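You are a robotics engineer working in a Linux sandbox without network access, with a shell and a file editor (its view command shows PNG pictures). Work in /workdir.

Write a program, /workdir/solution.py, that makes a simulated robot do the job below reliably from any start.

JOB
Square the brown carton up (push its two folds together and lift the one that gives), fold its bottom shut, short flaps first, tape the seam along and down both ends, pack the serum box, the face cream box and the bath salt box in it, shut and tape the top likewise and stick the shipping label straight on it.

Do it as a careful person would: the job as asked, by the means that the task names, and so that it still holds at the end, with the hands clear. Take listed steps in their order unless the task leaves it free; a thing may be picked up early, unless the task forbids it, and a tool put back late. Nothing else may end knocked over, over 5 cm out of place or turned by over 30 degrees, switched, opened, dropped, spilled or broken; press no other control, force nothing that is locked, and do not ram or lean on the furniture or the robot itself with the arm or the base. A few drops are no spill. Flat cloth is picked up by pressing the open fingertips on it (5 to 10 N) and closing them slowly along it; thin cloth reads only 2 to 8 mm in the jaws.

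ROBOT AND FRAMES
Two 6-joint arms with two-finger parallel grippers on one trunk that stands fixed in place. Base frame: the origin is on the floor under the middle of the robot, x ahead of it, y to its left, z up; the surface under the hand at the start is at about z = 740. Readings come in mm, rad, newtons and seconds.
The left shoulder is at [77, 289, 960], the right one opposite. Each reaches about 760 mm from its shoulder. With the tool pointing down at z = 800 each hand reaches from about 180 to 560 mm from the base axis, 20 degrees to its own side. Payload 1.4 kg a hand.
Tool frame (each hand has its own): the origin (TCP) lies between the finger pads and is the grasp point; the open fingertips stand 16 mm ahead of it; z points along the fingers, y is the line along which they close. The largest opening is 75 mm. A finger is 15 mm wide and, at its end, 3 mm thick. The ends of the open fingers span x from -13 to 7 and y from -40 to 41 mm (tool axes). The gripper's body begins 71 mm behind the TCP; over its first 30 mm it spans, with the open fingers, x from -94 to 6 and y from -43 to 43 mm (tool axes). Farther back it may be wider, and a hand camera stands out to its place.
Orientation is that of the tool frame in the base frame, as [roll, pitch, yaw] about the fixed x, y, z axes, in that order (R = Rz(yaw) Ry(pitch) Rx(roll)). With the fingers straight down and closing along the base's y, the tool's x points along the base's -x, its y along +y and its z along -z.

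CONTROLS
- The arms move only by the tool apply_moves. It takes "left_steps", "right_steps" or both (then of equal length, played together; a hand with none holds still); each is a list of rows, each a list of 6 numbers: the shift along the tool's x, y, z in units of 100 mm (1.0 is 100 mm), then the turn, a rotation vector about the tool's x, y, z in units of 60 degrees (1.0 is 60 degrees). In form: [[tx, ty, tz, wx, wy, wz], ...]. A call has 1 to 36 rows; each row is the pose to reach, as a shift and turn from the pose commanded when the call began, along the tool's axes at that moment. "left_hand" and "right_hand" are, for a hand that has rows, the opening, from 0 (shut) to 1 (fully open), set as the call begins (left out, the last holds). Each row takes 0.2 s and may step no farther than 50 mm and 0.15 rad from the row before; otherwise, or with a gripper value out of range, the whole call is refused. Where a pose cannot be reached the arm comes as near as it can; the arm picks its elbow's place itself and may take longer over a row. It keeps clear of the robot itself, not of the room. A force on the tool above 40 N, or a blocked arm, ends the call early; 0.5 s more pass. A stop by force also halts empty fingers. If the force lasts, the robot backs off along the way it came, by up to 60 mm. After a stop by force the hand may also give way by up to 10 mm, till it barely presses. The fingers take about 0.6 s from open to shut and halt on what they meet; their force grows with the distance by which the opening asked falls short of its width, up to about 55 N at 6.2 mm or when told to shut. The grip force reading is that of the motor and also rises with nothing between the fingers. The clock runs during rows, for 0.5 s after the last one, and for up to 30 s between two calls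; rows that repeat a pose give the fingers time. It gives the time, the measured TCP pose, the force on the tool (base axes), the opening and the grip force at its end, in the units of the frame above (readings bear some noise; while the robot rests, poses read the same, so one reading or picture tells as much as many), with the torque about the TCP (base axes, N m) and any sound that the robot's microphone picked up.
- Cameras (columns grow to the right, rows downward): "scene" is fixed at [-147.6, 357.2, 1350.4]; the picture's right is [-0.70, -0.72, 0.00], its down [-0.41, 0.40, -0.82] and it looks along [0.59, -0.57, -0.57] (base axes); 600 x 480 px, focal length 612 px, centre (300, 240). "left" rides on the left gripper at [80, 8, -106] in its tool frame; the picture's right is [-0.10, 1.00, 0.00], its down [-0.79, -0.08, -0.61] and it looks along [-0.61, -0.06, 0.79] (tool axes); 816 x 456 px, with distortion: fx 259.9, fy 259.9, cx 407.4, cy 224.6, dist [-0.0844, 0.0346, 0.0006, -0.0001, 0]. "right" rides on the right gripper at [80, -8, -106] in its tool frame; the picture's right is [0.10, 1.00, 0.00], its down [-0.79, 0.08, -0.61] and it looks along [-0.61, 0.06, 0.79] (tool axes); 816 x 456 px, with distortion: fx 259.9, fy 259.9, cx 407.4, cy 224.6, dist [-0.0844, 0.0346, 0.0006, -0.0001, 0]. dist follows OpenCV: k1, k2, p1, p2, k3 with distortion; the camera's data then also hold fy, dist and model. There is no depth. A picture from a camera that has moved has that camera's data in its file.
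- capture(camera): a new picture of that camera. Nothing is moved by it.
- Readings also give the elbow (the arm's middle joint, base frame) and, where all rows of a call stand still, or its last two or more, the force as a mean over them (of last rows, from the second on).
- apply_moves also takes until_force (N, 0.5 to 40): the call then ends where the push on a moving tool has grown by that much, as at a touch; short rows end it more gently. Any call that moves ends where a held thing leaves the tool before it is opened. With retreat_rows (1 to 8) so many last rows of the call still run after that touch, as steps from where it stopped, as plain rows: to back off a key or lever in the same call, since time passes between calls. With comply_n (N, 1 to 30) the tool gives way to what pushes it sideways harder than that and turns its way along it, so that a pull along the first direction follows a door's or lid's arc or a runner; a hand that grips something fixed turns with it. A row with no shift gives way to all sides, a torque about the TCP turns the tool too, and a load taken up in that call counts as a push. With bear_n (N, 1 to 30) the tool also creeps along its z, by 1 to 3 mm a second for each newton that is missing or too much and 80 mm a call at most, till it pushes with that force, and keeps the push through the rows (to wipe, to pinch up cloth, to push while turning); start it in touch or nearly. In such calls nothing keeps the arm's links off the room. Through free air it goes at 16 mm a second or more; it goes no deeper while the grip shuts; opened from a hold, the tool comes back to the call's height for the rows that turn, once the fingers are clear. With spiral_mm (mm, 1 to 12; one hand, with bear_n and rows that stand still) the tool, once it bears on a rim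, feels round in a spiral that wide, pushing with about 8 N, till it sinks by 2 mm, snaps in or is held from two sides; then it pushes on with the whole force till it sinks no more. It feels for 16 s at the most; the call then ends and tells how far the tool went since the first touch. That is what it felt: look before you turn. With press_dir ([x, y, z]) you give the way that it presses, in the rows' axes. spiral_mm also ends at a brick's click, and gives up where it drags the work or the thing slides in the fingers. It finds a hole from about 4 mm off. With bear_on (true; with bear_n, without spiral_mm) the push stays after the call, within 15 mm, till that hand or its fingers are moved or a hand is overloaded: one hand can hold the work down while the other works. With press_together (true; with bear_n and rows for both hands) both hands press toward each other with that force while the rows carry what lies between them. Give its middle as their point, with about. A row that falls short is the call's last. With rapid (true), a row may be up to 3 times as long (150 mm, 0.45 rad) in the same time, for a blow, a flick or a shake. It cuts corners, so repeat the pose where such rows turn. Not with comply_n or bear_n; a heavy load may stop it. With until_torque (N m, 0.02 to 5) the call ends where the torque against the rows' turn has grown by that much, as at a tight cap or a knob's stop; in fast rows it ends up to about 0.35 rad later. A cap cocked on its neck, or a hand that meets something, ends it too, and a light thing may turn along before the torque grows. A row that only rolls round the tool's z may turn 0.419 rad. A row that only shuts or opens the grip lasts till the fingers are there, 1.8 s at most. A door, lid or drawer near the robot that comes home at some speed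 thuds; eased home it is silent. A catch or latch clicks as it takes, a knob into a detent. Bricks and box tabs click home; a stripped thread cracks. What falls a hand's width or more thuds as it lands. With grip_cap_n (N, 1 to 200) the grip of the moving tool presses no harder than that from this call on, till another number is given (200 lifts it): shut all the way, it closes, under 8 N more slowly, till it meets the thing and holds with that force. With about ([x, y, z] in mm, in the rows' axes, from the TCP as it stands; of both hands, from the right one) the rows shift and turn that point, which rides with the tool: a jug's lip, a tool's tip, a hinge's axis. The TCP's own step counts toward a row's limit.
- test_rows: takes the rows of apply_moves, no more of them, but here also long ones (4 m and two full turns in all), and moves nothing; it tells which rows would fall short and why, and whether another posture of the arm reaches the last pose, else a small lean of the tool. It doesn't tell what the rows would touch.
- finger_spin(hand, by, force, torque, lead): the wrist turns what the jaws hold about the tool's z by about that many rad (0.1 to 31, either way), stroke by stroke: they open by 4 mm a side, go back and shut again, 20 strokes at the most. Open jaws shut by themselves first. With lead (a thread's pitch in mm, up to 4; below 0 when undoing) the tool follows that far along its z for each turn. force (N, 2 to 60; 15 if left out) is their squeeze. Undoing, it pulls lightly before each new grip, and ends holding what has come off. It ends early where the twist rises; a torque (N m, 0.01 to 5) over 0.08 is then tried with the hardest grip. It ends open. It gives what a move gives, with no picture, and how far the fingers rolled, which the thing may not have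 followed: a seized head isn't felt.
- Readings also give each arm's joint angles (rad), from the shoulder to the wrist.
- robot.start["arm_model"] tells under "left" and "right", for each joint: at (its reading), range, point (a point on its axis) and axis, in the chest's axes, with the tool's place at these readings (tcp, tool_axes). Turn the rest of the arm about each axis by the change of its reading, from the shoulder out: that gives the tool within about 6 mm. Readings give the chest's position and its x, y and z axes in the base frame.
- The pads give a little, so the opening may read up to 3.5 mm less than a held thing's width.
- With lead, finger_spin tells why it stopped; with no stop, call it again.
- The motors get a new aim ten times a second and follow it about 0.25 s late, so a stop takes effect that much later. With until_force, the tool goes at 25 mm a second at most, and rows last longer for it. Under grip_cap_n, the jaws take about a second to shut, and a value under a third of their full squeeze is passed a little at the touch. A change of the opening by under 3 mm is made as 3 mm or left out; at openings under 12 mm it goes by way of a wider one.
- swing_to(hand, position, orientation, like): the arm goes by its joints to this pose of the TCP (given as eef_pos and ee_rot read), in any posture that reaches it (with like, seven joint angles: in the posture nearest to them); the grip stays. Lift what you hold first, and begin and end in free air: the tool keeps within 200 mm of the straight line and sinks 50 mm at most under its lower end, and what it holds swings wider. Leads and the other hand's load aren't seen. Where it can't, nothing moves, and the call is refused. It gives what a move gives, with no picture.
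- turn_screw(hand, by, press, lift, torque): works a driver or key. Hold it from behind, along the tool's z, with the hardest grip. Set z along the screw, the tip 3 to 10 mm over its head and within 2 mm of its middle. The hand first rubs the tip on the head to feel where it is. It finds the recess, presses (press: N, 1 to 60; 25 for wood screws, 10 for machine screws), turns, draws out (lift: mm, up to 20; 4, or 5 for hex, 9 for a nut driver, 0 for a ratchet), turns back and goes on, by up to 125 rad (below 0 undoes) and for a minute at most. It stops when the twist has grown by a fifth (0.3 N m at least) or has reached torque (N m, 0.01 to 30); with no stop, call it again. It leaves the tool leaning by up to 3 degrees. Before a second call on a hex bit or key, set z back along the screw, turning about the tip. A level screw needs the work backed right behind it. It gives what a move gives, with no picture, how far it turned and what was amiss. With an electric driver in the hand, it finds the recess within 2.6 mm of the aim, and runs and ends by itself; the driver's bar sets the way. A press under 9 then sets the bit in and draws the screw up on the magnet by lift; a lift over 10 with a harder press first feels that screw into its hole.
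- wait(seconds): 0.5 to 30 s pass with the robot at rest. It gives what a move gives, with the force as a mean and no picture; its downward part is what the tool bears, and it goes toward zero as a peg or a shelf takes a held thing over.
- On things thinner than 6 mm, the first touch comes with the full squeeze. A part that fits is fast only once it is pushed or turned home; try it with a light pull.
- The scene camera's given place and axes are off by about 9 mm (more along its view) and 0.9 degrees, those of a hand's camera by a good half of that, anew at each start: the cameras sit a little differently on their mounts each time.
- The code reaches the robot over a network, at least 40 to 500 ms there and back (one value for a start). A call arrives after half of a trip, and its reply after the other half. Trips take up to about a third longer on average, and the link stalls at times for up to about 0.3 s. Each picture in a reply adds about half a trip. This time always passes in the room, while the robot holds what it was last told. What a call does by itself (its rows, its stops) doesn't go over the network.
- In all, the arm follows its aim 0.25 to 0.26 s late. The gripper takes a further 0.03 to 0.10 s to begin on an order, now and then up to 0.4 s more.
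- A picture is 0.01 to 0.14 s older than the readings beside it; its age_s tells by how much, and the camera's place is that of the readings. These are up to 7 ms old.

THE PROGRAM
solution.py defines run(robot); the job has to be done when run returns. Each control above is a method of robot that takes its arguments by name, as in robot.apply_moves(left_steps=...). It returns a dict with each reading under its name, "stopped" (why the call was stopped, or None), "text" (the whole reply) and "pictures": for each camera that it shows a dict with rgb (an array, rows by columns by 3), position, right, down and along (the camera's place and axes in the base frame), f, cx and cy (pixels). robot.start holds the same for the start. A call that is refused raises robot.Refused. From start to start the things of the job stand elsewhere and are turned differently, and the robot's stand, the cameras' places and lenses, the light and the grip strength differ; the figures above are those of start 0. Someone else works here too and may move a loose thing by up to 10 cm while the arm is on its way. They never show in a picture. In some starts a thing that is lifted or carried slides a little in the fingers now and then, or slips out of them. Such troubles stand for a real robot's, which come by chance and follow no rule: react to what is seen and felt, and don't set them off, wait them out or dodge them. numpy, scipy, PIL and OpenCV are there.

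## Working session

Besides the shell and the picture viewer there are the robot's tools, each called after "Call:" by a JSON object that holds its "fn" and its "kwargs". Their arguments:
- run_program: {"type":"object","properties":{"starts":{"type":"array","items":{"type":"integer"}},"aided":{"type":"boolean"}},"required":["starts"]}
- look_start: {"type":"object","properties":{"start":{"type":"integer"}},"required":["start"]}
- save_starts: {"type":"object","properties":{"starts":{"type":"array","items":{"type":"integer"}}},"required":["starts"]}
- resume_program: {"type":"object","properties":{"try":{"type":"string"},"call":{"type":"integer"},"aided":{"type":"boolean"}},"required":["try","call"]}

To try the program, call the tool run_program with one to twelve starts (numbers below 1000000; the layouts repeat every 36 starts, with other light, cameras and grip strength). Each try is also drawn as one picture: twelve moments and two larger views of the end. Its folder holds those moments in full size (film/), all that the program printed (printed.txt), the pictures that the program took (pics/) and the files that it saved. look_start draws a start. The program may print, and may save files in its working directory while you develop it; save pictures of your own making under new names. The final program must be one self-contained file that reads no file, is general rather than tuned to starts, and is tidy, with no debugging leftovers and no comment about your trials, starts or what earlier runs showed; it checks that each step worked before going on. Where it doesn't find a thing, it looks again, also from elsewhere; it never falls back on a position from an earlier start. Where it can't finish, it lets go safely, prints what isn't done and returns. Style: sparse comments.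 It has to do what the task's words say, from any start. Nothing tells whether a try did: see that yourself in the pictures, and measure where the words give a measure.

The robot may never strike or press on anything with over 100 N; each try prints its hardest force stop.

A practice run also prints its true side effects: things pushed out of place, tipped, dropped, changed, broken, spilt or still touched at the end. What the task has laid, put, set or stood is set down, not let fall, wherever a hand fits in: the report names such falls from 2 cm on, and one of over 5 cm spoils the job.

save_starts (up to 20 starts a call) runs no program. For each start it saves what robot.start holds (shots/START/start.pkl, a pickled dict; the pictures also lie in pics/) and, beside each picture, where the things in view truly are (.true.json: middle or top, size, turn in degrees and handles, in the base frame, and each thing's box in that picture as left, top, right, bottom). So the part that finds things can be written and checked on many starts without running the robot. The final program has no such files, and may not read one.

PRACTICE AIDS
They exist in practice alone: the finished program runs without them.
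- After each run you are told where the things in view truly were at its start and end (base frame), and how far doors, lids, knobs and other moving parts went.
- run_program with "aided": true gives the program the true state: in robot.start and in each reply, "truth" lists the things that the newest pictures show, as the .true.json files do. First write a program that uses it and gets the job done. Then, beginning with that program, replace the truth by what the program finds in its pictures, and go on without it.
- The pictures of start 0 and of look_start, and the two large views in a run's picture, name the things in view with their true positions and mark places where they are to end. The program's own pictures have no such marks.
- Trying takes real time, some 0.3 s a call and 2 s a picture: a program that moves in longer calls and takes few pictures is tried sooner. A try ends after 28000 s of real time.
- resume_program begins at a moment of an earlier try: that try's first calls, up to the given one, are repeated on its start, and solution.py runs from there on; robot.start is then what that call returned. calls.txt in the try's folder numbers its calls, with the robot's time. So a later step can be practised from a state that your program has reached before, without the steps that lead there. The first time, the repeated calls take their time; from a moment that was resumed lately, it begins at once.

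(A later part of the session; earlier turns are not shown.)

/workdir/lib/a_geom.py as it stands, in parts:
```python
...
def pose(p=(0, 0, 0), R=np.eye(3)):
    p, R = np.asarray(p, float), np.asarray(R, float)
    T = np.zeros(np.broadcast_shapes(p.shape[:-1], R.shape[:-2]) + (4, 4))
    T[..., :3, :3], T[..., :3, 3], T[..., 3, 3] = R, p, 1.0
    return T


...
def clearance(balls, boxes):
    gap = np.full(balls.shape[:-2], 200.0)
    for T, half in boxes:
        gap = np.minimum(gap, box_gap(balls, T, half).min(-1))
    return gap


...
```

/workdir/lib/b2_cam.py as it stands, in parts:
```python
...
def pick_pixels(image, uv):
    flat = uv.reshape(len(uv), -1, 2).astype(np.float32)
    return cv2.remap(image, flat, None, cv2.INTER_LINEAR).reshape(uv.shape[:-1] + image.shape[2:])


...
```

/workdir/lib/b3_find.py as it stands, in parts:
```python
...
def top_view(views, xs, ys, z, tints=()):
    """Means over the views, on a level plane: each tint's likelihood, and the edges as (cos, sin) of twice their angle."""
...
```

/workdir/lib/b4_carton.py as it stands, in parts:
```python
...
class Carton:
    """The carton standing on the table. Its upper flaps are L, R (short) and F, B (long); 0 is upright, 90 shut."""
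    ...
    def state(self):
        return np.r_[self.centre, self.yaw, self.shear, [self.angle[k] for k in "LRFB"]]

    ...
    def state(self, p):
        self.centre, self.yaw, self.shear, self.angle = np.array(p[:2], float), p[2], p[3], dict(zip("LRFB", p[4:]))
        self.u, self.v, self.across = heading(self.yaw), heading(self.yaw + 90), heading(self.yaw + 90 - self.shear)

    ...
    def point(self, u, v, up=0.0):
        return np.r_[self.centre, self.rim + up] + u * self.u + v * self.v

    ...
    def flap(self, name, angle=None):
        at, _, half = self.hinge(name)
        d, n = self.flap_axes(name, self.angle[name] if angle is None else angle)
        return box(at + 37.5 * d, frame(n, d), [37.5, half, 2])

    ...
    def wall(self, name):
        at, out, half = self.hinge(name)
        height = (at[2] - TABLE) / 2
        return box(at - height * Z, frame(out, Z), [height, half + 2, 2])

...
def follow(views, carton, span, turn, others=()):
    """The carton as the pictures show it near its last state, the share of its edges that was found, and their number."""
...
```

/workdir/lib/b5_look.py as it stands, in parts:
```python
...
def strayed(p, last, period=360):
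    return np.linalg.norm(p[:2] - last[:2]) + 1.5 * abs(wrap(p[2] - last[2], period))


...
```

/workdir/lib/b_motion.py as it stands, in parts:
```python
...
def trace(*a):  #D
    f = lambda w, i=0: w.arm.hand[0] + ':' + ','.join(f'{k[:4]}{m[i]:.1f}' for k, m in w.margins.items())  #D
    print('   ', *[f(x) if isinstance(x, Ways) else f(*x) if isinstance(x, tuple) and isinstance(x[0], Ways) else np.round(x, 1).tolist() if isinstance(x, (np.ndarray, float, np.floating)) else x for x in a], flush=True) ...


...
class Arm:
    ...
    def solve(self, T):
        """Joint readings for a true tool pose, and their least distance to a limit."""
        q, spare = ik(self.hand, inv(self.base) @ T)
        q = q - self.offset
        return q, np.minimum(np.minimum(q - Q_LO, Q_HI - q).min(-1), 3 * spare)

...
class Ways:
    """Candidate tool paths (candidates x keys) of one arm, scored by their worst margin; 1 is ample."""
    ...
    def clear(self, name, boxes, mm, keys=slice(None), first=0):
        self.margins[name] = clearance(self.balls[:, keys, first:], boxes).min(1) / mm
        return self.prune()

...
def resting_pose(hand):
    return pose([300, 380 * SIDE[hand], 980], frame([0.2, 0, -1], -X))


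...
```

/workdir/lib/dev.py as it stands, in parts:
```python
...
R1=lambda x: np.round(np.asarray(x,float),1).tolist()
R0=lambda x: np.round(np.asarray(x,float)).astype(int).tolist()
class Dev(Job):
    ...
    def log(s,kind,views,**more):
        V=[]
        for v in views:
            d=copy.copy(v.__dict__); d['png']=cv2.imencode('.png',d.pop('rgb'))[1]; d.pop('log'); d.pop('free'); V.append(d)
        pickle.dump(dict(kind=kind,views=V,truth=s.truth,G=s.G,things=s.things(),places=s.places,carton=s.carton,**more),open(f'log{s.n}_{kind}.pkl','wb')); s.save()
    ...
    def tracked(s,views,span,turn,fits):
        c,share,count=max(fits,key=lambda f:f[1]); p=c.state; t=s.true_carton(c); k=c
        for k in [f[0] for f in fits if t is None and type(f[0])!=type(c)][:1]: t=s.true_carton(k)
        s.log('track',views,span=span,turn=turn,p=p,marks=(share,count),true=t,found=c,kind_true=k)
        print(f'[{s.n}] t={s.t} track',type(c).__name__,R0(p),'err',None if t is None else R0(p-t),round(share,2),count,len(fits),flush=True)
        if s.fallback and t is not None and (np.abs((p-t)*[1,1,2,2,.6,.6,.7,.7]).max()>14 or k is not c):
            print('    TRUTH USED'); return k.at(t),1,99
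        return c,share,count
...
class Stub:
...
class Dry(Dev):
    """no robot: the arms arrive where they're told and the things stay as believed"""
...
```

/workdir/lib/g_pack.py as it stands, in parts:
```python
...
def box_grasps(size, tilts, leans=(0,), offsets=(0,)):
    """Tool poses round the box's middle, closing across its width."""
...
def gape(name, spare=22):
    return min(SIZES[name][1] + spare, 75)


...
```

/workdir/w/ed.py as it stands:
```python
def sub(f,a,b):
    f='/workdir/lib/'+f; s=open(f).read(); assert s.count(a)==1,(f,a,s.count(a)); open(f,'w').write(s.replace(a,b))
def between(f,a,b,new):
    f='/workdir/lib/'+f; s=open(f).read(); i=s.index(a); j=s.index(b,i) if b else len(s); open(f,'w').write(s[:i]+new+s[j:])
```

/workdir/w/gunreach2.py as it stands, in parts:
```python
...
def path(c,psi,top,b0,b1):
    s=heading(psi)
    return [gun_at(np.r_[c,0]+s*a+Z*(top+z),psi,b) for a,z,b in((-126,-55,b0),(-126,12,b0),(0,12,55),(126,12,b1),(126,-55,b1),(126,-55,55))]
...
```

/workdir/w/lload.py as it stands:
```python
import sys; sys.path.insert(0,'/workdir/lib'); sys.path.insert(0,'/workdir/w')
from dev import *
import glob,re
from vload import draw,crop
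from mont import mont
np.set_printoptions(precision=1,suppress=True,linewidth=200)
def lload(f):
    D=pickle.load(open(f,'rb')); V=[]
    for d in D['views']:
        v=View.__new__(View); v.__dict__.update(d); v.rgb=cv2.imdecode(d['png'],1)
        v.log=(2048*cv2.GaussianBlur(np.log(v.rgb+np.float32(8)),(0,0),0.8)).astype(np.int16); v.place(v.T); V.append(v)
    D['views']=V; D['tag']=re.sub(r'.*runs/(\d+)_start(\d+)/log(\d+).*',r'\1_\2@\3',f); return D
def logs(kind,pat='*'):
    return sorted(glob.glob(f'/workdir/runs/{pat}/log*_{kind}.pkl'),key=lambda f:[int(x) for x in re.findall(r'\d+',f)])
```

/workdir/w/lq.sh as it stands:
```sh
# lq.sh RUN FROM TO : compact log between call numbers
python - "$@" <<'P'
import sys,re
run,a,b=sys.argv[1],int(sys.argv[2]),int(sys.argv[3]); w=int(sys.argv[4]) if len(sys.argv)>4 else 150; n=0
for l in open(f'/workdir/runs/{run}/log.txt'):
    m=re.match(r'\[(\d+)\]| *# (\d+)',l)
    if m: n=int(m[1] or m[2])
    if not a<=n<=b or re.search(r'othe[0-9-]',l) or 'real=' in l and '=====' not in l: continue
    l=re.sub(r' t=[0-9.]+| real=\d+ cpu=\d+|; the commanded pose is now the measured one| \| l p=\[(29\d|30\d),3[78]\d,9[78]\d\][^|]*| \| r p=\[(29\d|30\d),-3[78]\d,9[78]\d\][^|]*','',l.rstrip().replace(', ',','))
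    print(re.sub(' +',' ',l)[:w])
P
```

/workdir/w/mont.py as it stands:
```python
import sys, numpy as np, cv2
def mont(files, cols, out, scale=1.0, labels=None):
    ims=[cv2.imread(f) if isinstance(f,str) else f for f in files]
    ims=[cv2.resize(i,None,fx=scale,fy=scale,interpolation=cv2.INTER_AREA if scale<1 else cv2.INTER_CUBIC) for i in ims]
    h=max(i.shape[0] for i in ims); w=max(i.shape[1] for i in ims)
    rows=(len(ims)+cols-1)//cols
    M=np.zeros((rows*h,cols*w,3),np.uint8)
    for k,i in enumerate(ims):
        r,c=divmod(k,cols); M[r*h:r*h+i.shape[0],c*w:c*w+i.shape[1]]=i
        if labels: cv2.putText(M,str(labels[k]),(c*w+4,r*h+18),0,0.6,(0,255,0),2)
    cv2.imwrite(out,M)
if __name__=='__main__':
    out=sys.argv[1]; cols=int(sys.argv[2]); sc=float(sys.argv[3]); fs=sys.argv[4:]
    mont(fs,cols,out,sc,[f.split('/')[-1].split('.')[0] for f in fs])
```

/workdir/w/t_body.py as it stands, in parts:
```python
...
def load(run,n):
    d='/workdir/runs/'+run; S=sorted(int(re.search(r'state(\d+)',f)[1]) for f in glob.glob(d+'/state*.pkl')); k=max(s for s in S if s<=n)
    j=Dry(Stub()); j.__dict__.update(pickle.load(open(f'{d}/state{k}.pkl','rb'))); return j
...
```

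```bash
cd /workdir; cat > w/t_pack2.py <<'P'
import sys; sys.path.insert(0,'/workdir/lib')
from dev import *
j=Dry(Stub()); j.places={}; j.clutter=[]
for a in j.arms.values(): a.aim=a.solve(resting_pose(a.hand))[0]
for st in STANDS[[0,3]]:
  for a in (1,-10):
    c=Carton(st,ON_BOTTOM,L=a,R=a,F=-12,B=-12)
    for name in PACKED:
        size,(turn,way)=SIZES[name],PACKED[name]
        G,grid=box_grasps(size,(-5,0,5,10,15,20),offsets=(12,22) if turn<0 else (-20,-15,-10,-5,0,5,10))
        keys=[]
        for height,across,lean in way:
            R=rot(c.u,lean)@rot(Z,c.yaw+turn); keys.append(pose(np.r_[c.point(0,across)[:2],FLOOR+height+np.abs(R[2])@size/2],R))
        w=Ways(j.right,np.array(keys)[None]@(pose(R=rot(Z,-grid[:,0]))@G)[:,None],gape(name,9))
        w.clear('ends',[c.wall(k) for k in 'LR']+[c.flap(k) for k in 'LR'],10)
        side=clearance(w.balls,[c.wall(k) for k in 'FB']+[c.flap(k) for k in 'FB'])
        I=[i for i in np.argsort(-w.margins['ends']) if grid[w.index[i],0]==0][:3]
        print(R0(st),a,name[:5],[(R0(grid[w.index[i],[1,3]]),R1(w.margins['ends'][i]*10),R1(w.margins['reach'][i]),R0(side[i])) for i in I])
P
python w/t_pack2.py
```

```text
[470, -218, -48] 1 bath  [([-5, 0], 6.4, 1.5, [79, 43, 23, 8, 7]), ([-5, 5], 5.6, 1.5, [79, 43, 23, 8, 7]), ([0, -5], 4.4, 1.8, [79, 45, 24, 8, 7])]
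[470, -218, -48] 1 face  [([-5, 0], 6.7, 0.7, [70, 43, 15, 1, 5]), ([-5, 5], 5.3, 0.7, [70, 43, 15, 1, 5]), ([0, -5], 4.5, 0.9, [71, 44, 17, 3, 5])]
[470, -218, -48] 1 serum [([5, 22], 60.0, 0.4, [74, 55, 32, 25, 13]), ([5, 12], 60.0, 0.3, [82, 64, 23, 15, 5]), ([10, 12], 59.9, 0.8, [83, 66, 31, 20, 8])]
[470, -218, -48] -10 bath  [([-5, 5], 12.6, 1.5, [79, 43, 23, 8, 7]), ([-5, 10], 11.8, 1.5, [79, 43, 23, 8, 7]), ([0, -5], 10.6, 1.8, [79, 45, 24, 8, 7])]
[470, -218, -48] -10 face  [([-5, 5], 16.3, 0.7, [70, 43, 15, 1, 5]), ([-5, 10], 14.3, 0.7, [70, 43, 15, 1, 5]), ([0, -5], 12.7, 0.9, [71, 44, 17, 3, 5])]
[470, -218, -48] -10 serum [([5, 12], 67.6, 0.3, [82, 64, 23, 15, 5]), ([5, 22], 67.6, 0.4, [74, 55, 32, 25, 13]), ([10, 22], 67.5, 0.9, [75, 56, 39, 27, 13])]
[450, -278, -53] 1 bath  [([-5, 0], 6.4, 1.5, [79, 43, 23, 8, 7]), ([-5, 5], 5.6, 1.6, [79, 43, 23, 8, 7]), ([0, -5], 4.4, 1.8, [79, 45, 24, 8, 7])]
[450, -278, -53] 1 face  [([-5, 0], 6.7, 0.8, [70, 43, 15, 1, 5]), ([-5, 5], 5.3, 0.8, [70, 43, 15, 1, 5]), ([0, -5], 4.5, 1.1, [71, 44, 17, 3, 5])]
[450, -278, -53] 1 serum [([5, 12], 60.0, 0.6, [82, 64, 23, 15, 5]), ([5, 22], 60.0, 0.7, [74, 55, 32, 25, 13]), ([10, 22], 59.9, 1.1, [75, 56, 39, 27, 13])]
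[450, -278, -53] -10 bath  [([-5, 5], 12.6, 1.6, [79, 43, 23, 8, 7]), ([-5, 10], 11.8, 1.6, [79, 43, 23, 8, 7]), ([0, -5], 10.6, 1.8, [79, 45, 24, 8, 7])]
[450, -278, -53] -10 face  [([-5, 5], 16.3, 0.8, [70, 43, 15, 1, 5]), ([-5, 10], 14.3, 0.9, [70, 43, 15, 1, 5]), ([0, -5], 12.7, 1.1, [71, 44, 17, 3, 5])]
[450, -278, -53] -10 serum [([5, 22], 67.6, 0.7, [74, 55, 32, 25, 13]), ([5, 12], 67.6, 0.6, [82, 64, 23, 15, 5]), ([10, 22], 67.5, 1.1, [75, 56, 39, 27, 13])]
```

```bash
cd /workdir; cat > w/t_acc.py <<'P'
from lload import *
rows=[]
for f in logs('track','089*'):
    D=pickle.load(open(f,'rb')); t=D['true']; p=D['p']; c=D['carton']; k=D['found']
    e=None if t is None else np.abs((p-t)*[1,1,2,2,.6,.6,.7,.7]).max()
    if t is not None and D['kind_true'] is not k and type(D['kind_true'])!=type(k): e=99
    rows.append((re.sub(r'.*start(\d+)/log(\d+).*',r'\1@\2',f),D['marks'][0],D['marks'][1],e,strayed(p,c.state),np.abs(p-c.state)[4:].max(),len(D['views']),type(k).__name__[0]))
good=[r for r in rows if r[3] is not None and r[3]<=14]; 
print(len(rows),len(good),np.round(np.percentile([r[1] for r in good],[0,2,5,10,25,50]),2))
print('GOOD low:',*[f'{r[0]} {r[1]:.2f} d{r[4]:.0f} a{r[5]:.0f} v{r[6]}{r[7]};' for r in good if r[1]<0.43])
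print('BAD:',*[f'{r[0]} {r[1]:.2f} e{r[3]:.0f} d{r[4]:.0f} a{r[5]:.0f} v{r[6]}{r[7]};' for r in rows if r[3] is not None and r[3]>14])
print('NONE:',*[f'{r[0]} {r[1]:.2f} d{r[4]:.0f} a{r[5]:.0f} v{r[6]}{r[7]};' for r in rows if r[3] is None])
P
cd w; python t_acc.py
```

```text
235 217 [0.3 0.3 0.4 0.4 0.5 0.6]
GOOD low: 0@121 0.37 d62 a21 v2C; 0@124 0.38 d56 a16 v4C; 0@127 0.36 d62 a21 v6C; 0@158 0.40 d7 a7 v2C; 0@161 0.35 d8 a7 v4C; 0@164 0.32 d7 a6 v6C; 1@134 0.34 d6 a7 v2C; 1@137 0.34 d6 a7 v4C; 1@140 0.34 d4 a7 v6C; 4@236 0.36 d6 a3 v2C; 4@239 0.32 d6 a3 v4C; 4@242 0.33 d6 a3 v6C; 9@137 0.42 d3 a14 v2C; 9@175 0.39 d7 a8 v2C; 9@178 0.34 d7 a8 v4C; 9@181 0.35 d4 a7 v6C; 9@386 0.42 d1 a7 v2C; 11@242 0.42 d58 a17 v2C; 11@245 0.36 d63 a23 v4C; 11@402 0.42 d73 a4 v2L;
BAD: 6@105 0.27 e29 d46 a8 v2C; 9@104 0.36 e29 d27 a7 v2C; 9@140 0.39 e66 d1 a96 v4C; 11@206 0.32 e24 d48 a13 v2C; 14@112 0.35 e18 d56 a2 v2C; 17@69 0.38 e29 d24 a5 v2C; 30@87 0.17 e268 d345 a2 v2L; 30@112 0.13 e365 d273 a8 v6L; 30@116 0.32 e96 d138 a15 v2L; 30@121 0.43 e106 d107 a6 v2L; 32@97 0.36 e24 d29 a6 v2C;
NONE: 9@439 0.17 d92 a100 v2C; 9@442 0.09 d230 a119 v4C; 9@445 0.12 d258 a102 v6C; 30@94 0.14 d80 a2 v2L; 30@97 0.14 d260 a15 v4L; 30@105 0.19 d150 a9 v2L; 30@108 0.27 d183 a5 v4L;
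```

```bash
cd /workdir/w; cat > t_acc2.py <<'P'
from lload import *
for tag in '6@105 9@104 17@69 32@97 11@206 14@112 9@140 0@121 11@242'.split():
    s,n=tag.split('@'); D=lload(f'/workdir/runs/089_start{s}/log{n}_track.pkl'); c=D['carton']; t=D['true']
    o=f'{tag} true {R0(t)} prior {R0(c.state[:4])}'
    for sh in (0,12,22):
        st=c.state; st[3]=sh; k,share,cnt=follow(D['views'],c.at(st),D['span'],D['turn'],D['things']); o+=f' | {R0((k.state-t)[:4])} {share:.2f}'
    k,share,cnt=follow(D['views'],c.at(t),10,3,D['things']); print(o,'| T',R0((k.state-t)[:4]),round(share,2))
P
python t_acc2.py
```

```text
6@105 true [467, -258, -30, 15, -1, 0, 0, 1] prior [435, -238, -49, 0] | [-12, 11, -2, -15] 0.27 | [1, 3, -3, -3] 0.38 | [7, -1, 0, 5] 0.31 | T [1, -3, 0, 0] 0.35
9@104 true [478, -225, -38, 15, -1, 0, 0, -2] prior [460, -205, -47, 0] | [-7, 12, 0, -15] 0.36 | [6, 0, 0, -2] 0.53 | [9, 0, 1, 2] 0.55 | T [8, -1, 1, 1] 0.53
17@69 true [477, -219, -36, 15, -1, 0, 0, 0] prior [460, -205, -47, 0] | [-12, 9, 0, -15] 0.38 | [2, 1, 0, -1] 0.55 | [4, -1, 1, 2] 0.53 | T [2, 1, 0, -1] 0.54
32@97 true [475, -220, -38, 15, -1, 0, 0, 1] prior [460, -205, -47, 0] | [-3, 7, 0, -12] 0.36 | [4, -1, 0, -2] 0.56 | [4, -1, 0, 1] 0.54 | T [2, 0, 0, 0] 0.56
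11@206 true [449, -229, -36, 12, -1, 0, -1, -11] prior [459, -211, -47, 5] | [3, 1, -6, -7] 0.28 | [0, -3, 0, 0] 0.50 | [10, -16, 0, 10] 0.35 | T [0, -3, 0, 0] 0.5
14@112 true [488, -224, -32, 14, -1, 0, 0, 1] prior [460, -205, -47, 0] | [-1, 1, 0, -9] 0.35 | [4, 0, 0, -1] 0.50 | [-1, 1, 0, 3] 0.48 | T [1, -2, 0, 0] 0.48
9@140 true [467, -220, -54, 2, 105, 106, -8, -8] prior [473, -225, -53, 4] | [5, -3, 1, 0] 0.38 | [4, 0, 1, 3] 0.38 | [7, 1, 1, 20] 0.17 | T [4, -2, 1, 1] 0.39
0@121 true [427, -231, -27, 6, -1, 0, 0, -4] prior [461, -212, -40, 4] | [-1, -3, -3, -3] 0.36 | [4, -4, 0, 2] 0.40 | [10, -6, 0, 12] 0.30 | T [1, 1, -1, -1] 0.45
11@242 true [423, -244, -38, 10, -1, 0, -1, -12] prior [458, -211, -47, 3] | [-1, -7, -1, -4] 0.50 | [3, -3, 0, 0] 0.50 | [-3, -19, 11, 10] 0.34 | T [2, -1, -1, -2] 0.55
```

```bash
cd /workdir; bash w/lq.sh 089_start23 28 130 170 | grep -vE "^ way|^ pair"; bash w/lq.sh 089_start2 28 130 170 | grep -vE "^ way|^ pair" | head -30
```

```text
[28] ===== squaring the carton up
 parking [330.0,-724.0,10.0] 1.8
[30] spot gun 50 [422,-705,2] err [10,-2,0] [0.77,48.0,0.79]
[32] gun gripped| r p=[345,-725,762] e=[2,0,0]/0 W=[0,0,0] o=21.7
[39] spot gun 50 [321,-725,10] err [4,-4,0] [0.78,47.0,0.84]
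 stand [447.0,-222.0,-48.0] [27.8,47.2,64.9,81.2,97.1]
 flat [334.5,-254.4,-57.3] [439.0,-323.0,-79.0] 1.1
 lying [440.0,-240.0,-65.0] 1.2
 restow bath salt box left [346.0,-15.0,210.0]
[41] spot bath salt box 50 [403,-34,44] err [-2,2,-1] [0.81,18.0,0.88]
[43] grip | l p=[402,-33,766] e=[-1,1,-3]/0 W=[0,0,1] o=49.4
[47] down | l p=[344,-12,765] e=[-2,3,-4]/1 W=[0,0,-1] o=49.4
[52] spot flat carton 50 [336,-254,-57] err [3,-1,1] [0.52,104.0,0.17]
[54] dragged | l p=[373,-236,764] e=[-26,7,-3]/7 W=[4,-4,-9] o=0.0 | r p=[467,-484,767] e=[-5,5,0]/2 W=[1,-1,-7] o=0.0
[58] spot flat carton 130 [415,-317,-73] err [1,-2,0] [0.42,142.0,0.33]
[61] spot flat carton 50 [418,-317,-74] err [4,-3,-1] [0.52,69.0,0.17]
[63] dragged | l p=[375,-242,763] e=[-20,4,-2]/5 W=[4,-3,-9] o=0.0 | r p=[466,-486,767] e=[-5,5,0]/2 W=[1,0,-7] o=0.0
[67] spot flat carton 130 [423,-320,-75] err [2,-2,-1] [0.42,142.0,0.33]
[70] spot flat carton 50 [429,-320,-73] err [9,-2,1] [0.51,68.0,0.18]
[72] dragged | l p=[378,-243,764] e=[-18,3,-2]/4 W=[3,-3,-8] o=0.0 | r p=[467,-487,767] e=[-4,4,0]/1 W=[1,0,-6] o=0.0
[76] spot flat carton 130 [422,-324,-73] err [-2,-4,3] [0.42,143.0,0.33]
[79] spot flat carton 50 [427,-324,-76] err [4,-5,-1] [0.52,69.0,0.19]
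[81] dragged | l p=[375,-248,764] e=[-20,-2,-2]/4 W=[3,0,-7] o=0.0 | r p=[471,-489,767] e=[0,2,0]/0 W=[0,0,-6] o=0.0
[85] spot flat carton 130 [429,-321,-76] err [2,-1,1] [0.48,143.0,0.33]
[88] spot flat carton 50 [433,-324,-78] err [6,-4,0] [0.58,65.0,0.19]
[90] dragged | l p=[385,-243,764] e=[-10,3,-2]/3 W=[2,-2,-8] o=0.0 | r p=[468,-487,767] e=[-3,3,0]/1 W=[0,0,-6] o=0.0
[94] spot flat carton 130 [428,-323,-77] err [0,-3,0] [0.48,143.0,0.34]
squaring the carton up failed: it did not work in several tries
[94] ===== letting go
[96] ===== setting the box down
[96] ===== laying the tape gun down
[96] ===== putting the tape gun back
[98] spot gun 50 [323,-724,10] err [6,-2,0] [0.7,42.0,0.8]
[100] gun gripped| r p=[248,-754,761] e=[1,1,-1]/0 W=[0,0,0] o=22.0
[107] spot gun 50 [412,-704,2] err [7,-4,0] [0.69,43.0,0.76]
[107] ===== clearing the hands
not done: squaring the carton up,folding its bottom shut,taping its bottom,turning it upright,packing the boxes,folding its top shut,taping its top,sticking the label on
[28] ===== squaring the carton up
 parking [360.0,-695.3,20.0] 1.7
[30] spot gun 50 [450,-617,14] err [4,-2,0] [0.72,39.0,0.8]
[32] gun gripped| r p=[402,-647,761] e=[1,0,-1]/0 W=[0,0,0] o=21.9
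[39] spot gun 50 [359,-694,20] err [8,-2,0] [0.78,44.0,0.8]
 stand [447.0,-222.0,-48.0] [41.5,60.7,79.0,94.3,110.6]
 flat [466.3,-282.2,-89.7] [446.0,-290.0,-84.0] 1.1
 lying [440.0,-240.0,-65.0] 1.2
 restow bath salt box right [286.0,110.0,150.0]
[41] spot bath salt box 50 [420,-63,-23] err [-2,0,-1] [0.9,18.0,0.88]
[43] grip| r p=[420,-66,767] e=[0,-3,-2]/0 W=[0,0,1] o=49.4
[47] down| r p=[285,108,769] e=[-1,-2,0]/1 W=[0,0,-2] o=49.4
[52] spot flat carton 50 [464,-283,-89] err [-2,-4,0] [0.57,87.0,0.24]
[54] dragged | l p=[426,-201,764] e=[17,9,-3]/3 W=[-2,0,-5] o=0.0 | r p=[466,-456,766] e=[1,2,-1]/0 W=[0,0,-6] o=0.0
[58] spot flat carton 130 [464,-283,-88] err [0,-2,1] [0.66,138.0,0.35]
[61] spot flat carton 50 [459,-283,-88] err [-5,-2,1] [0.61,86.0,0.22]
[63] dragged | l p=[423,-201,763] e=[15,9,-4]/3 W=[-2,0,-5] o=0.0 | r p=[470,-452,767] e=[5,6,0]/1 W=[-1,-1,-6] o=0.0
[67] spot flat carton 130 [460,-286,-87] err [1,-3,0] [0.6,138.0,0.35]
[70] spot flat carton 50 [456,-286,-87] err [-4,-3,0] [0.6,78.0,0.26]
[72] dragged | l p=[422,-202,763] e=[14,8,-3]/2 W=[-2,0,-5] o=0.0 | r p=[468,-454,766] e=[3,4,-1]/1 W=[-1,0,-6] o=0.0
[76] spot flat carton 130 [459,-287,-87] err [1,-3,0] [0.66,138.0,0.35]
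[79] spot flat carton 50 [454,-290,-86] err [-5,-6,1] [0.53,78.0,0.26]
[81] dragged | l p=[419,-205,763] e=[10,5,-3]/2 W=[-2,1,-5] o=0.0 | r p=[468,-457,767] e=[4,2,0]/1 W=[0,0,-6] o=0.0
[85] spot flat carton 130 [459,-286,-87] err [1,-2,0] [0.68,138.0,0.35]
[88] spot flat carton 50 [454,-290,-86] err [-4,-6,1] [0.51,78.0,0.25]
[90] dragged | l p=[420,-203,762] e=[11,7,-4]/2 W=[-2,1,-5] o=0.0 | r p=[467,-455,767] e=[3,3,0]/1 W=[0,-1,-6] o=0.0
[94] spot flat carton 130 [459,-287,-86] err [1,-2,1] [0.67,137.0,0.35]
squaring the carton up failed: it did not work in several tries
[94] ===== letting go
[96] ===== setting the box down
```

```bash
cd /workdir/w; python - <<'P'
from ed import *
between('b3_find.py','def front_edge','def clutter','''def straightness(layer):
    """For each row of a layer, its greatest mean along a line that is nearly that row."""
    rows, columns = np.indices(layer.shape)
    lines = (np.stack([columns, rows + k * (columns - columns.mean())], -1) for k in np.linspace(-0.06, 0.06, 25))
    return np.max([pick_pixels(layer, line).mean(1) for line in lines], 0)


def table_edges(views):
    """The x of the table's edge toward the robot, and the y of its right edge, where a wall may stand."""
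    xs, ys = np.arange(120, 380, 2.0), np.arange(-600, 300, 2.0)
    front = xs[straightness(top_view(views, xs, ys, TABLE)[0]).argmax()]
    xs, ys = np.arange(front + 20, 650, 3.0), np.arange(-1100, -720, 3.0)
    score = straightness(-top_view(views, xs, ys, TABLE)[0].T.copy())
    trace('side', score.max(), ys[score.argmax()], ys[score > 0.6 * score.max()][[0, -1]])  #D
    return front, ys[score.argmax()] if score.max() > 0.15 else ys[0]


''')
P
cat > t_side.py <<'P'
from lload import *
for f in logs('survey','089*'):
    D=lload(f); print(D['tag'],D['edge'],end=''); print(table_edges(D['views']),R0(D['places']['gun']))
P
python t_side.py
```

```text
089_0@28 230.0    side 0.20000000298023224 -944.0 [-965.0, -932.0]
(np.float64(228.0), np.float64(-944.0)) [412, -666, -22]
089_1@28 280.0    side 0.4000000059604645 -854.0 [-863.0, -839.0]
(np.float64(276.0), np.float64(-854.0)) [471, -536, 16]
089_2@28 236.0    side 0.10000000149011612 -986.0 [-1016.0, -977.0]
(np.float64(236.0), np.float64(-1100.0)) [445, -615, 13]
089_4@28 186.0    side 0.10000000149011612 -992.0 [-1025.0, -983.0]
(np.float64(184.0), np.float64(-1100.0)) [362, -639, -29]
089_6@28 196.0    side 0.10000000149011612 -992.0 [-1013.0, -974.0]
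(np.float64(196.0), np.float64(-1100.0)) [440, -601, -14]
089_9@28 284.0    side 0.4000000059604645 -794.0 [-803.0, -779.0]
(np.float64(288.0), np.float64(-794.0)) [524, -484, 16]
089_11@28 242.0    side 0.10000000149011612 -983.0 [-1007.0, -773.0]
(np.float64(246.0), np.float64(-1100.0)) [512, -697, 26]
089_14@28 284.0    side 0.10000000149011612 -722.0 [-740.0, -722.0]
(np.float64(286.0), np.float64(-1100.0)) [495, -647, 24]
089_17@28 290.0    side 0.30000001192092896 -896.0 [-908.0, -884.0]
(np.float64(290.0), np.float64(-896.0)) [504, -602, 29]
089_23@28 196.0    side 0.10000000149011612 -779.0 [-1016.0, -722.0]
(np.float64(196.0), np.float64(-1100.0)) [411, -704, 2]
089_30@28 250.0    side 0.4000000059604645 -797.0 [-806.0, -785.0]
(np.float64(250.0), np.float64(-797.0)) [507, -479, 21]
089_32@28 340.0    side 0.4000000059604645 -860.0 [-872.0, -845.0]
(np.float64(336.0), np.float64(-860.0)) [530, -533, -2]
```

```bash
cd /workdir; bash w/lq.sh 089_start14 311 391 150 | grep -vE "spot gun|gun gripped" | sed 's/| r p=\[[23][0-9][0-9],-7.*//'
```

```text
[311] track Carton [463,-210,-48,3,92,91,46,46] err [3,-1,1,1,1,2,0,-1] 0.57 193 1
[311] ===== taping its bottom
 way left l:reac1.9,trun6.8,arm7.7,gun3.7,room6.4
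 way left l:reac2.3,trun8.0,slop1.6,arm1.6,gun0.9,room2.8
[318] confirm [-2,-1,-1] 0.73 53 true [-3,1,-1]
[319] halfway | l p=[410,-153,947] e=[-1,0,-3]/1 W=[0,0,-6] o=75.0 
[320] held | l p=[405,-150,929] e=[-6,3,-5]/1 W=[0,0,-13] o=25.2 
[322] roller 158 4 -73 beta 85 skew 0 0 F [0,-1,1]
[323] roller 121 -1 -65 beta 86 skew 0 0 F [-5,0,0]
[324] heard: rip roller 120 -1 -21 beta 85 skew 0 0 F [-5,0,1]
[325] heard: rip,rip roller 45 -5 11 beta 88 skew 0 1 F [-1,0,-7]
[328] beside | l p=[477,-122,926] e=[-1,2,-6]/1 W=[0,0,-11] o=0.0 | r p=[514,-258,1125] e=[0,-4,-6]/1 W=[-1,1,-7] o=21.8
[330] heard: rip,rip,rip,rip roller -140 -1 -14 beta 37 skew 0 0 F [0,0,0]
[331] heard: rip roller -123 -8 -11 beta 35 skew -1 1 F [6,2,-1]
[332] heard: rip roller -119 -4 -77 beta 36 skew -1 0 F [5,1,-1]
 # 333 heard: snap
[333] heard: snap roller -168 2 29 beta 60 skew 0 -1 F [0,0,-1]
[343] track Sealed [466,-210,-46,0,90,90,90,90] err [0,0,-1,-2,-1,0,0,0] 0.59 141 1
[343] TAPE [0.82,1.0,0.0]
 way left l:reac1.4,trun6.6,arm7.7,gun3.7,room6.5
 way left l:reac1.7,trun8.0,slop1.6,arm2.2,gun1.2,room4.5
[350] confirm [3,1,0] 0.56 40 true [-1,3,0]
[351] halfway | l p=[399,-149,933] e=[-13,10,-16]/5 W=[1,-1,-6] o=75.0 
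[352] held | l p=[397,-153,929] e=[-14,6,-5]/3 W=[2,-1,-14] o=27.0 
[354] roller 159 1 -75 beta 85 skew 0 0 F [0,-1,1]
[355] roller 124 0 -65 beta 86 skew 0 0 F [-5,-1,1]
[356] roller 125 -1 -17 beta 85 skew 0 0 F [-5,0,0]
 RETRY the tape does not take
[367] track Sealed [426,-152,-47,0,90,90,90,90] err [0,-1,0,-2,-1,0,0,0] 0.63 132 1
[367] TAPE [0.73,0.0,0.0]
 way left l:reac2.3,trun6.1,arm5.5,gun3.0,room5.6
 way left l:reac1.7,trun8.0,slop1.4,arm1.7,gun0.5,room2.9
[374] confirm [4,-1,0] 0.67 38 true [0,2,0]
[375] halfway | l p=[362,-83,935] e=[-13,15,-16]/5 W=[1,-1,-5] o=75.0 
[376] held | l p=[359,-87,932] e=[-16,10,-3]/4 W=[2,-2,-15] o=26.9 
[378] roller 156 1 -73 beta 85 skew 0 0 F [0,-1,1]
[379] roller 126 -1 -63 beta 85 skew 0 0 F [-5,0,0]
[380] roller 126 -1 -21 beta 85 skew 0 0 F [-5,0,1]
 RETRY the tape does not take
 # 382 heard: crack,thud,thud
[391] track Sealed [383,-88,-47,0,90,90,90,90] err [1,-1,1,-2,-1,0,0,0] 0.64 146 1
[391] TAPE [0.95,0.67,0.0]
[391] ===== turning it upright
 lying [460.0,-240.0,-65.0] 1.2
 way left l:reac1.4,trun1.4,corn1.9,slop1.4,room2.8
 way right r:reac1.3,trun8.0,corn1.5,slop1.4,room2.7
```

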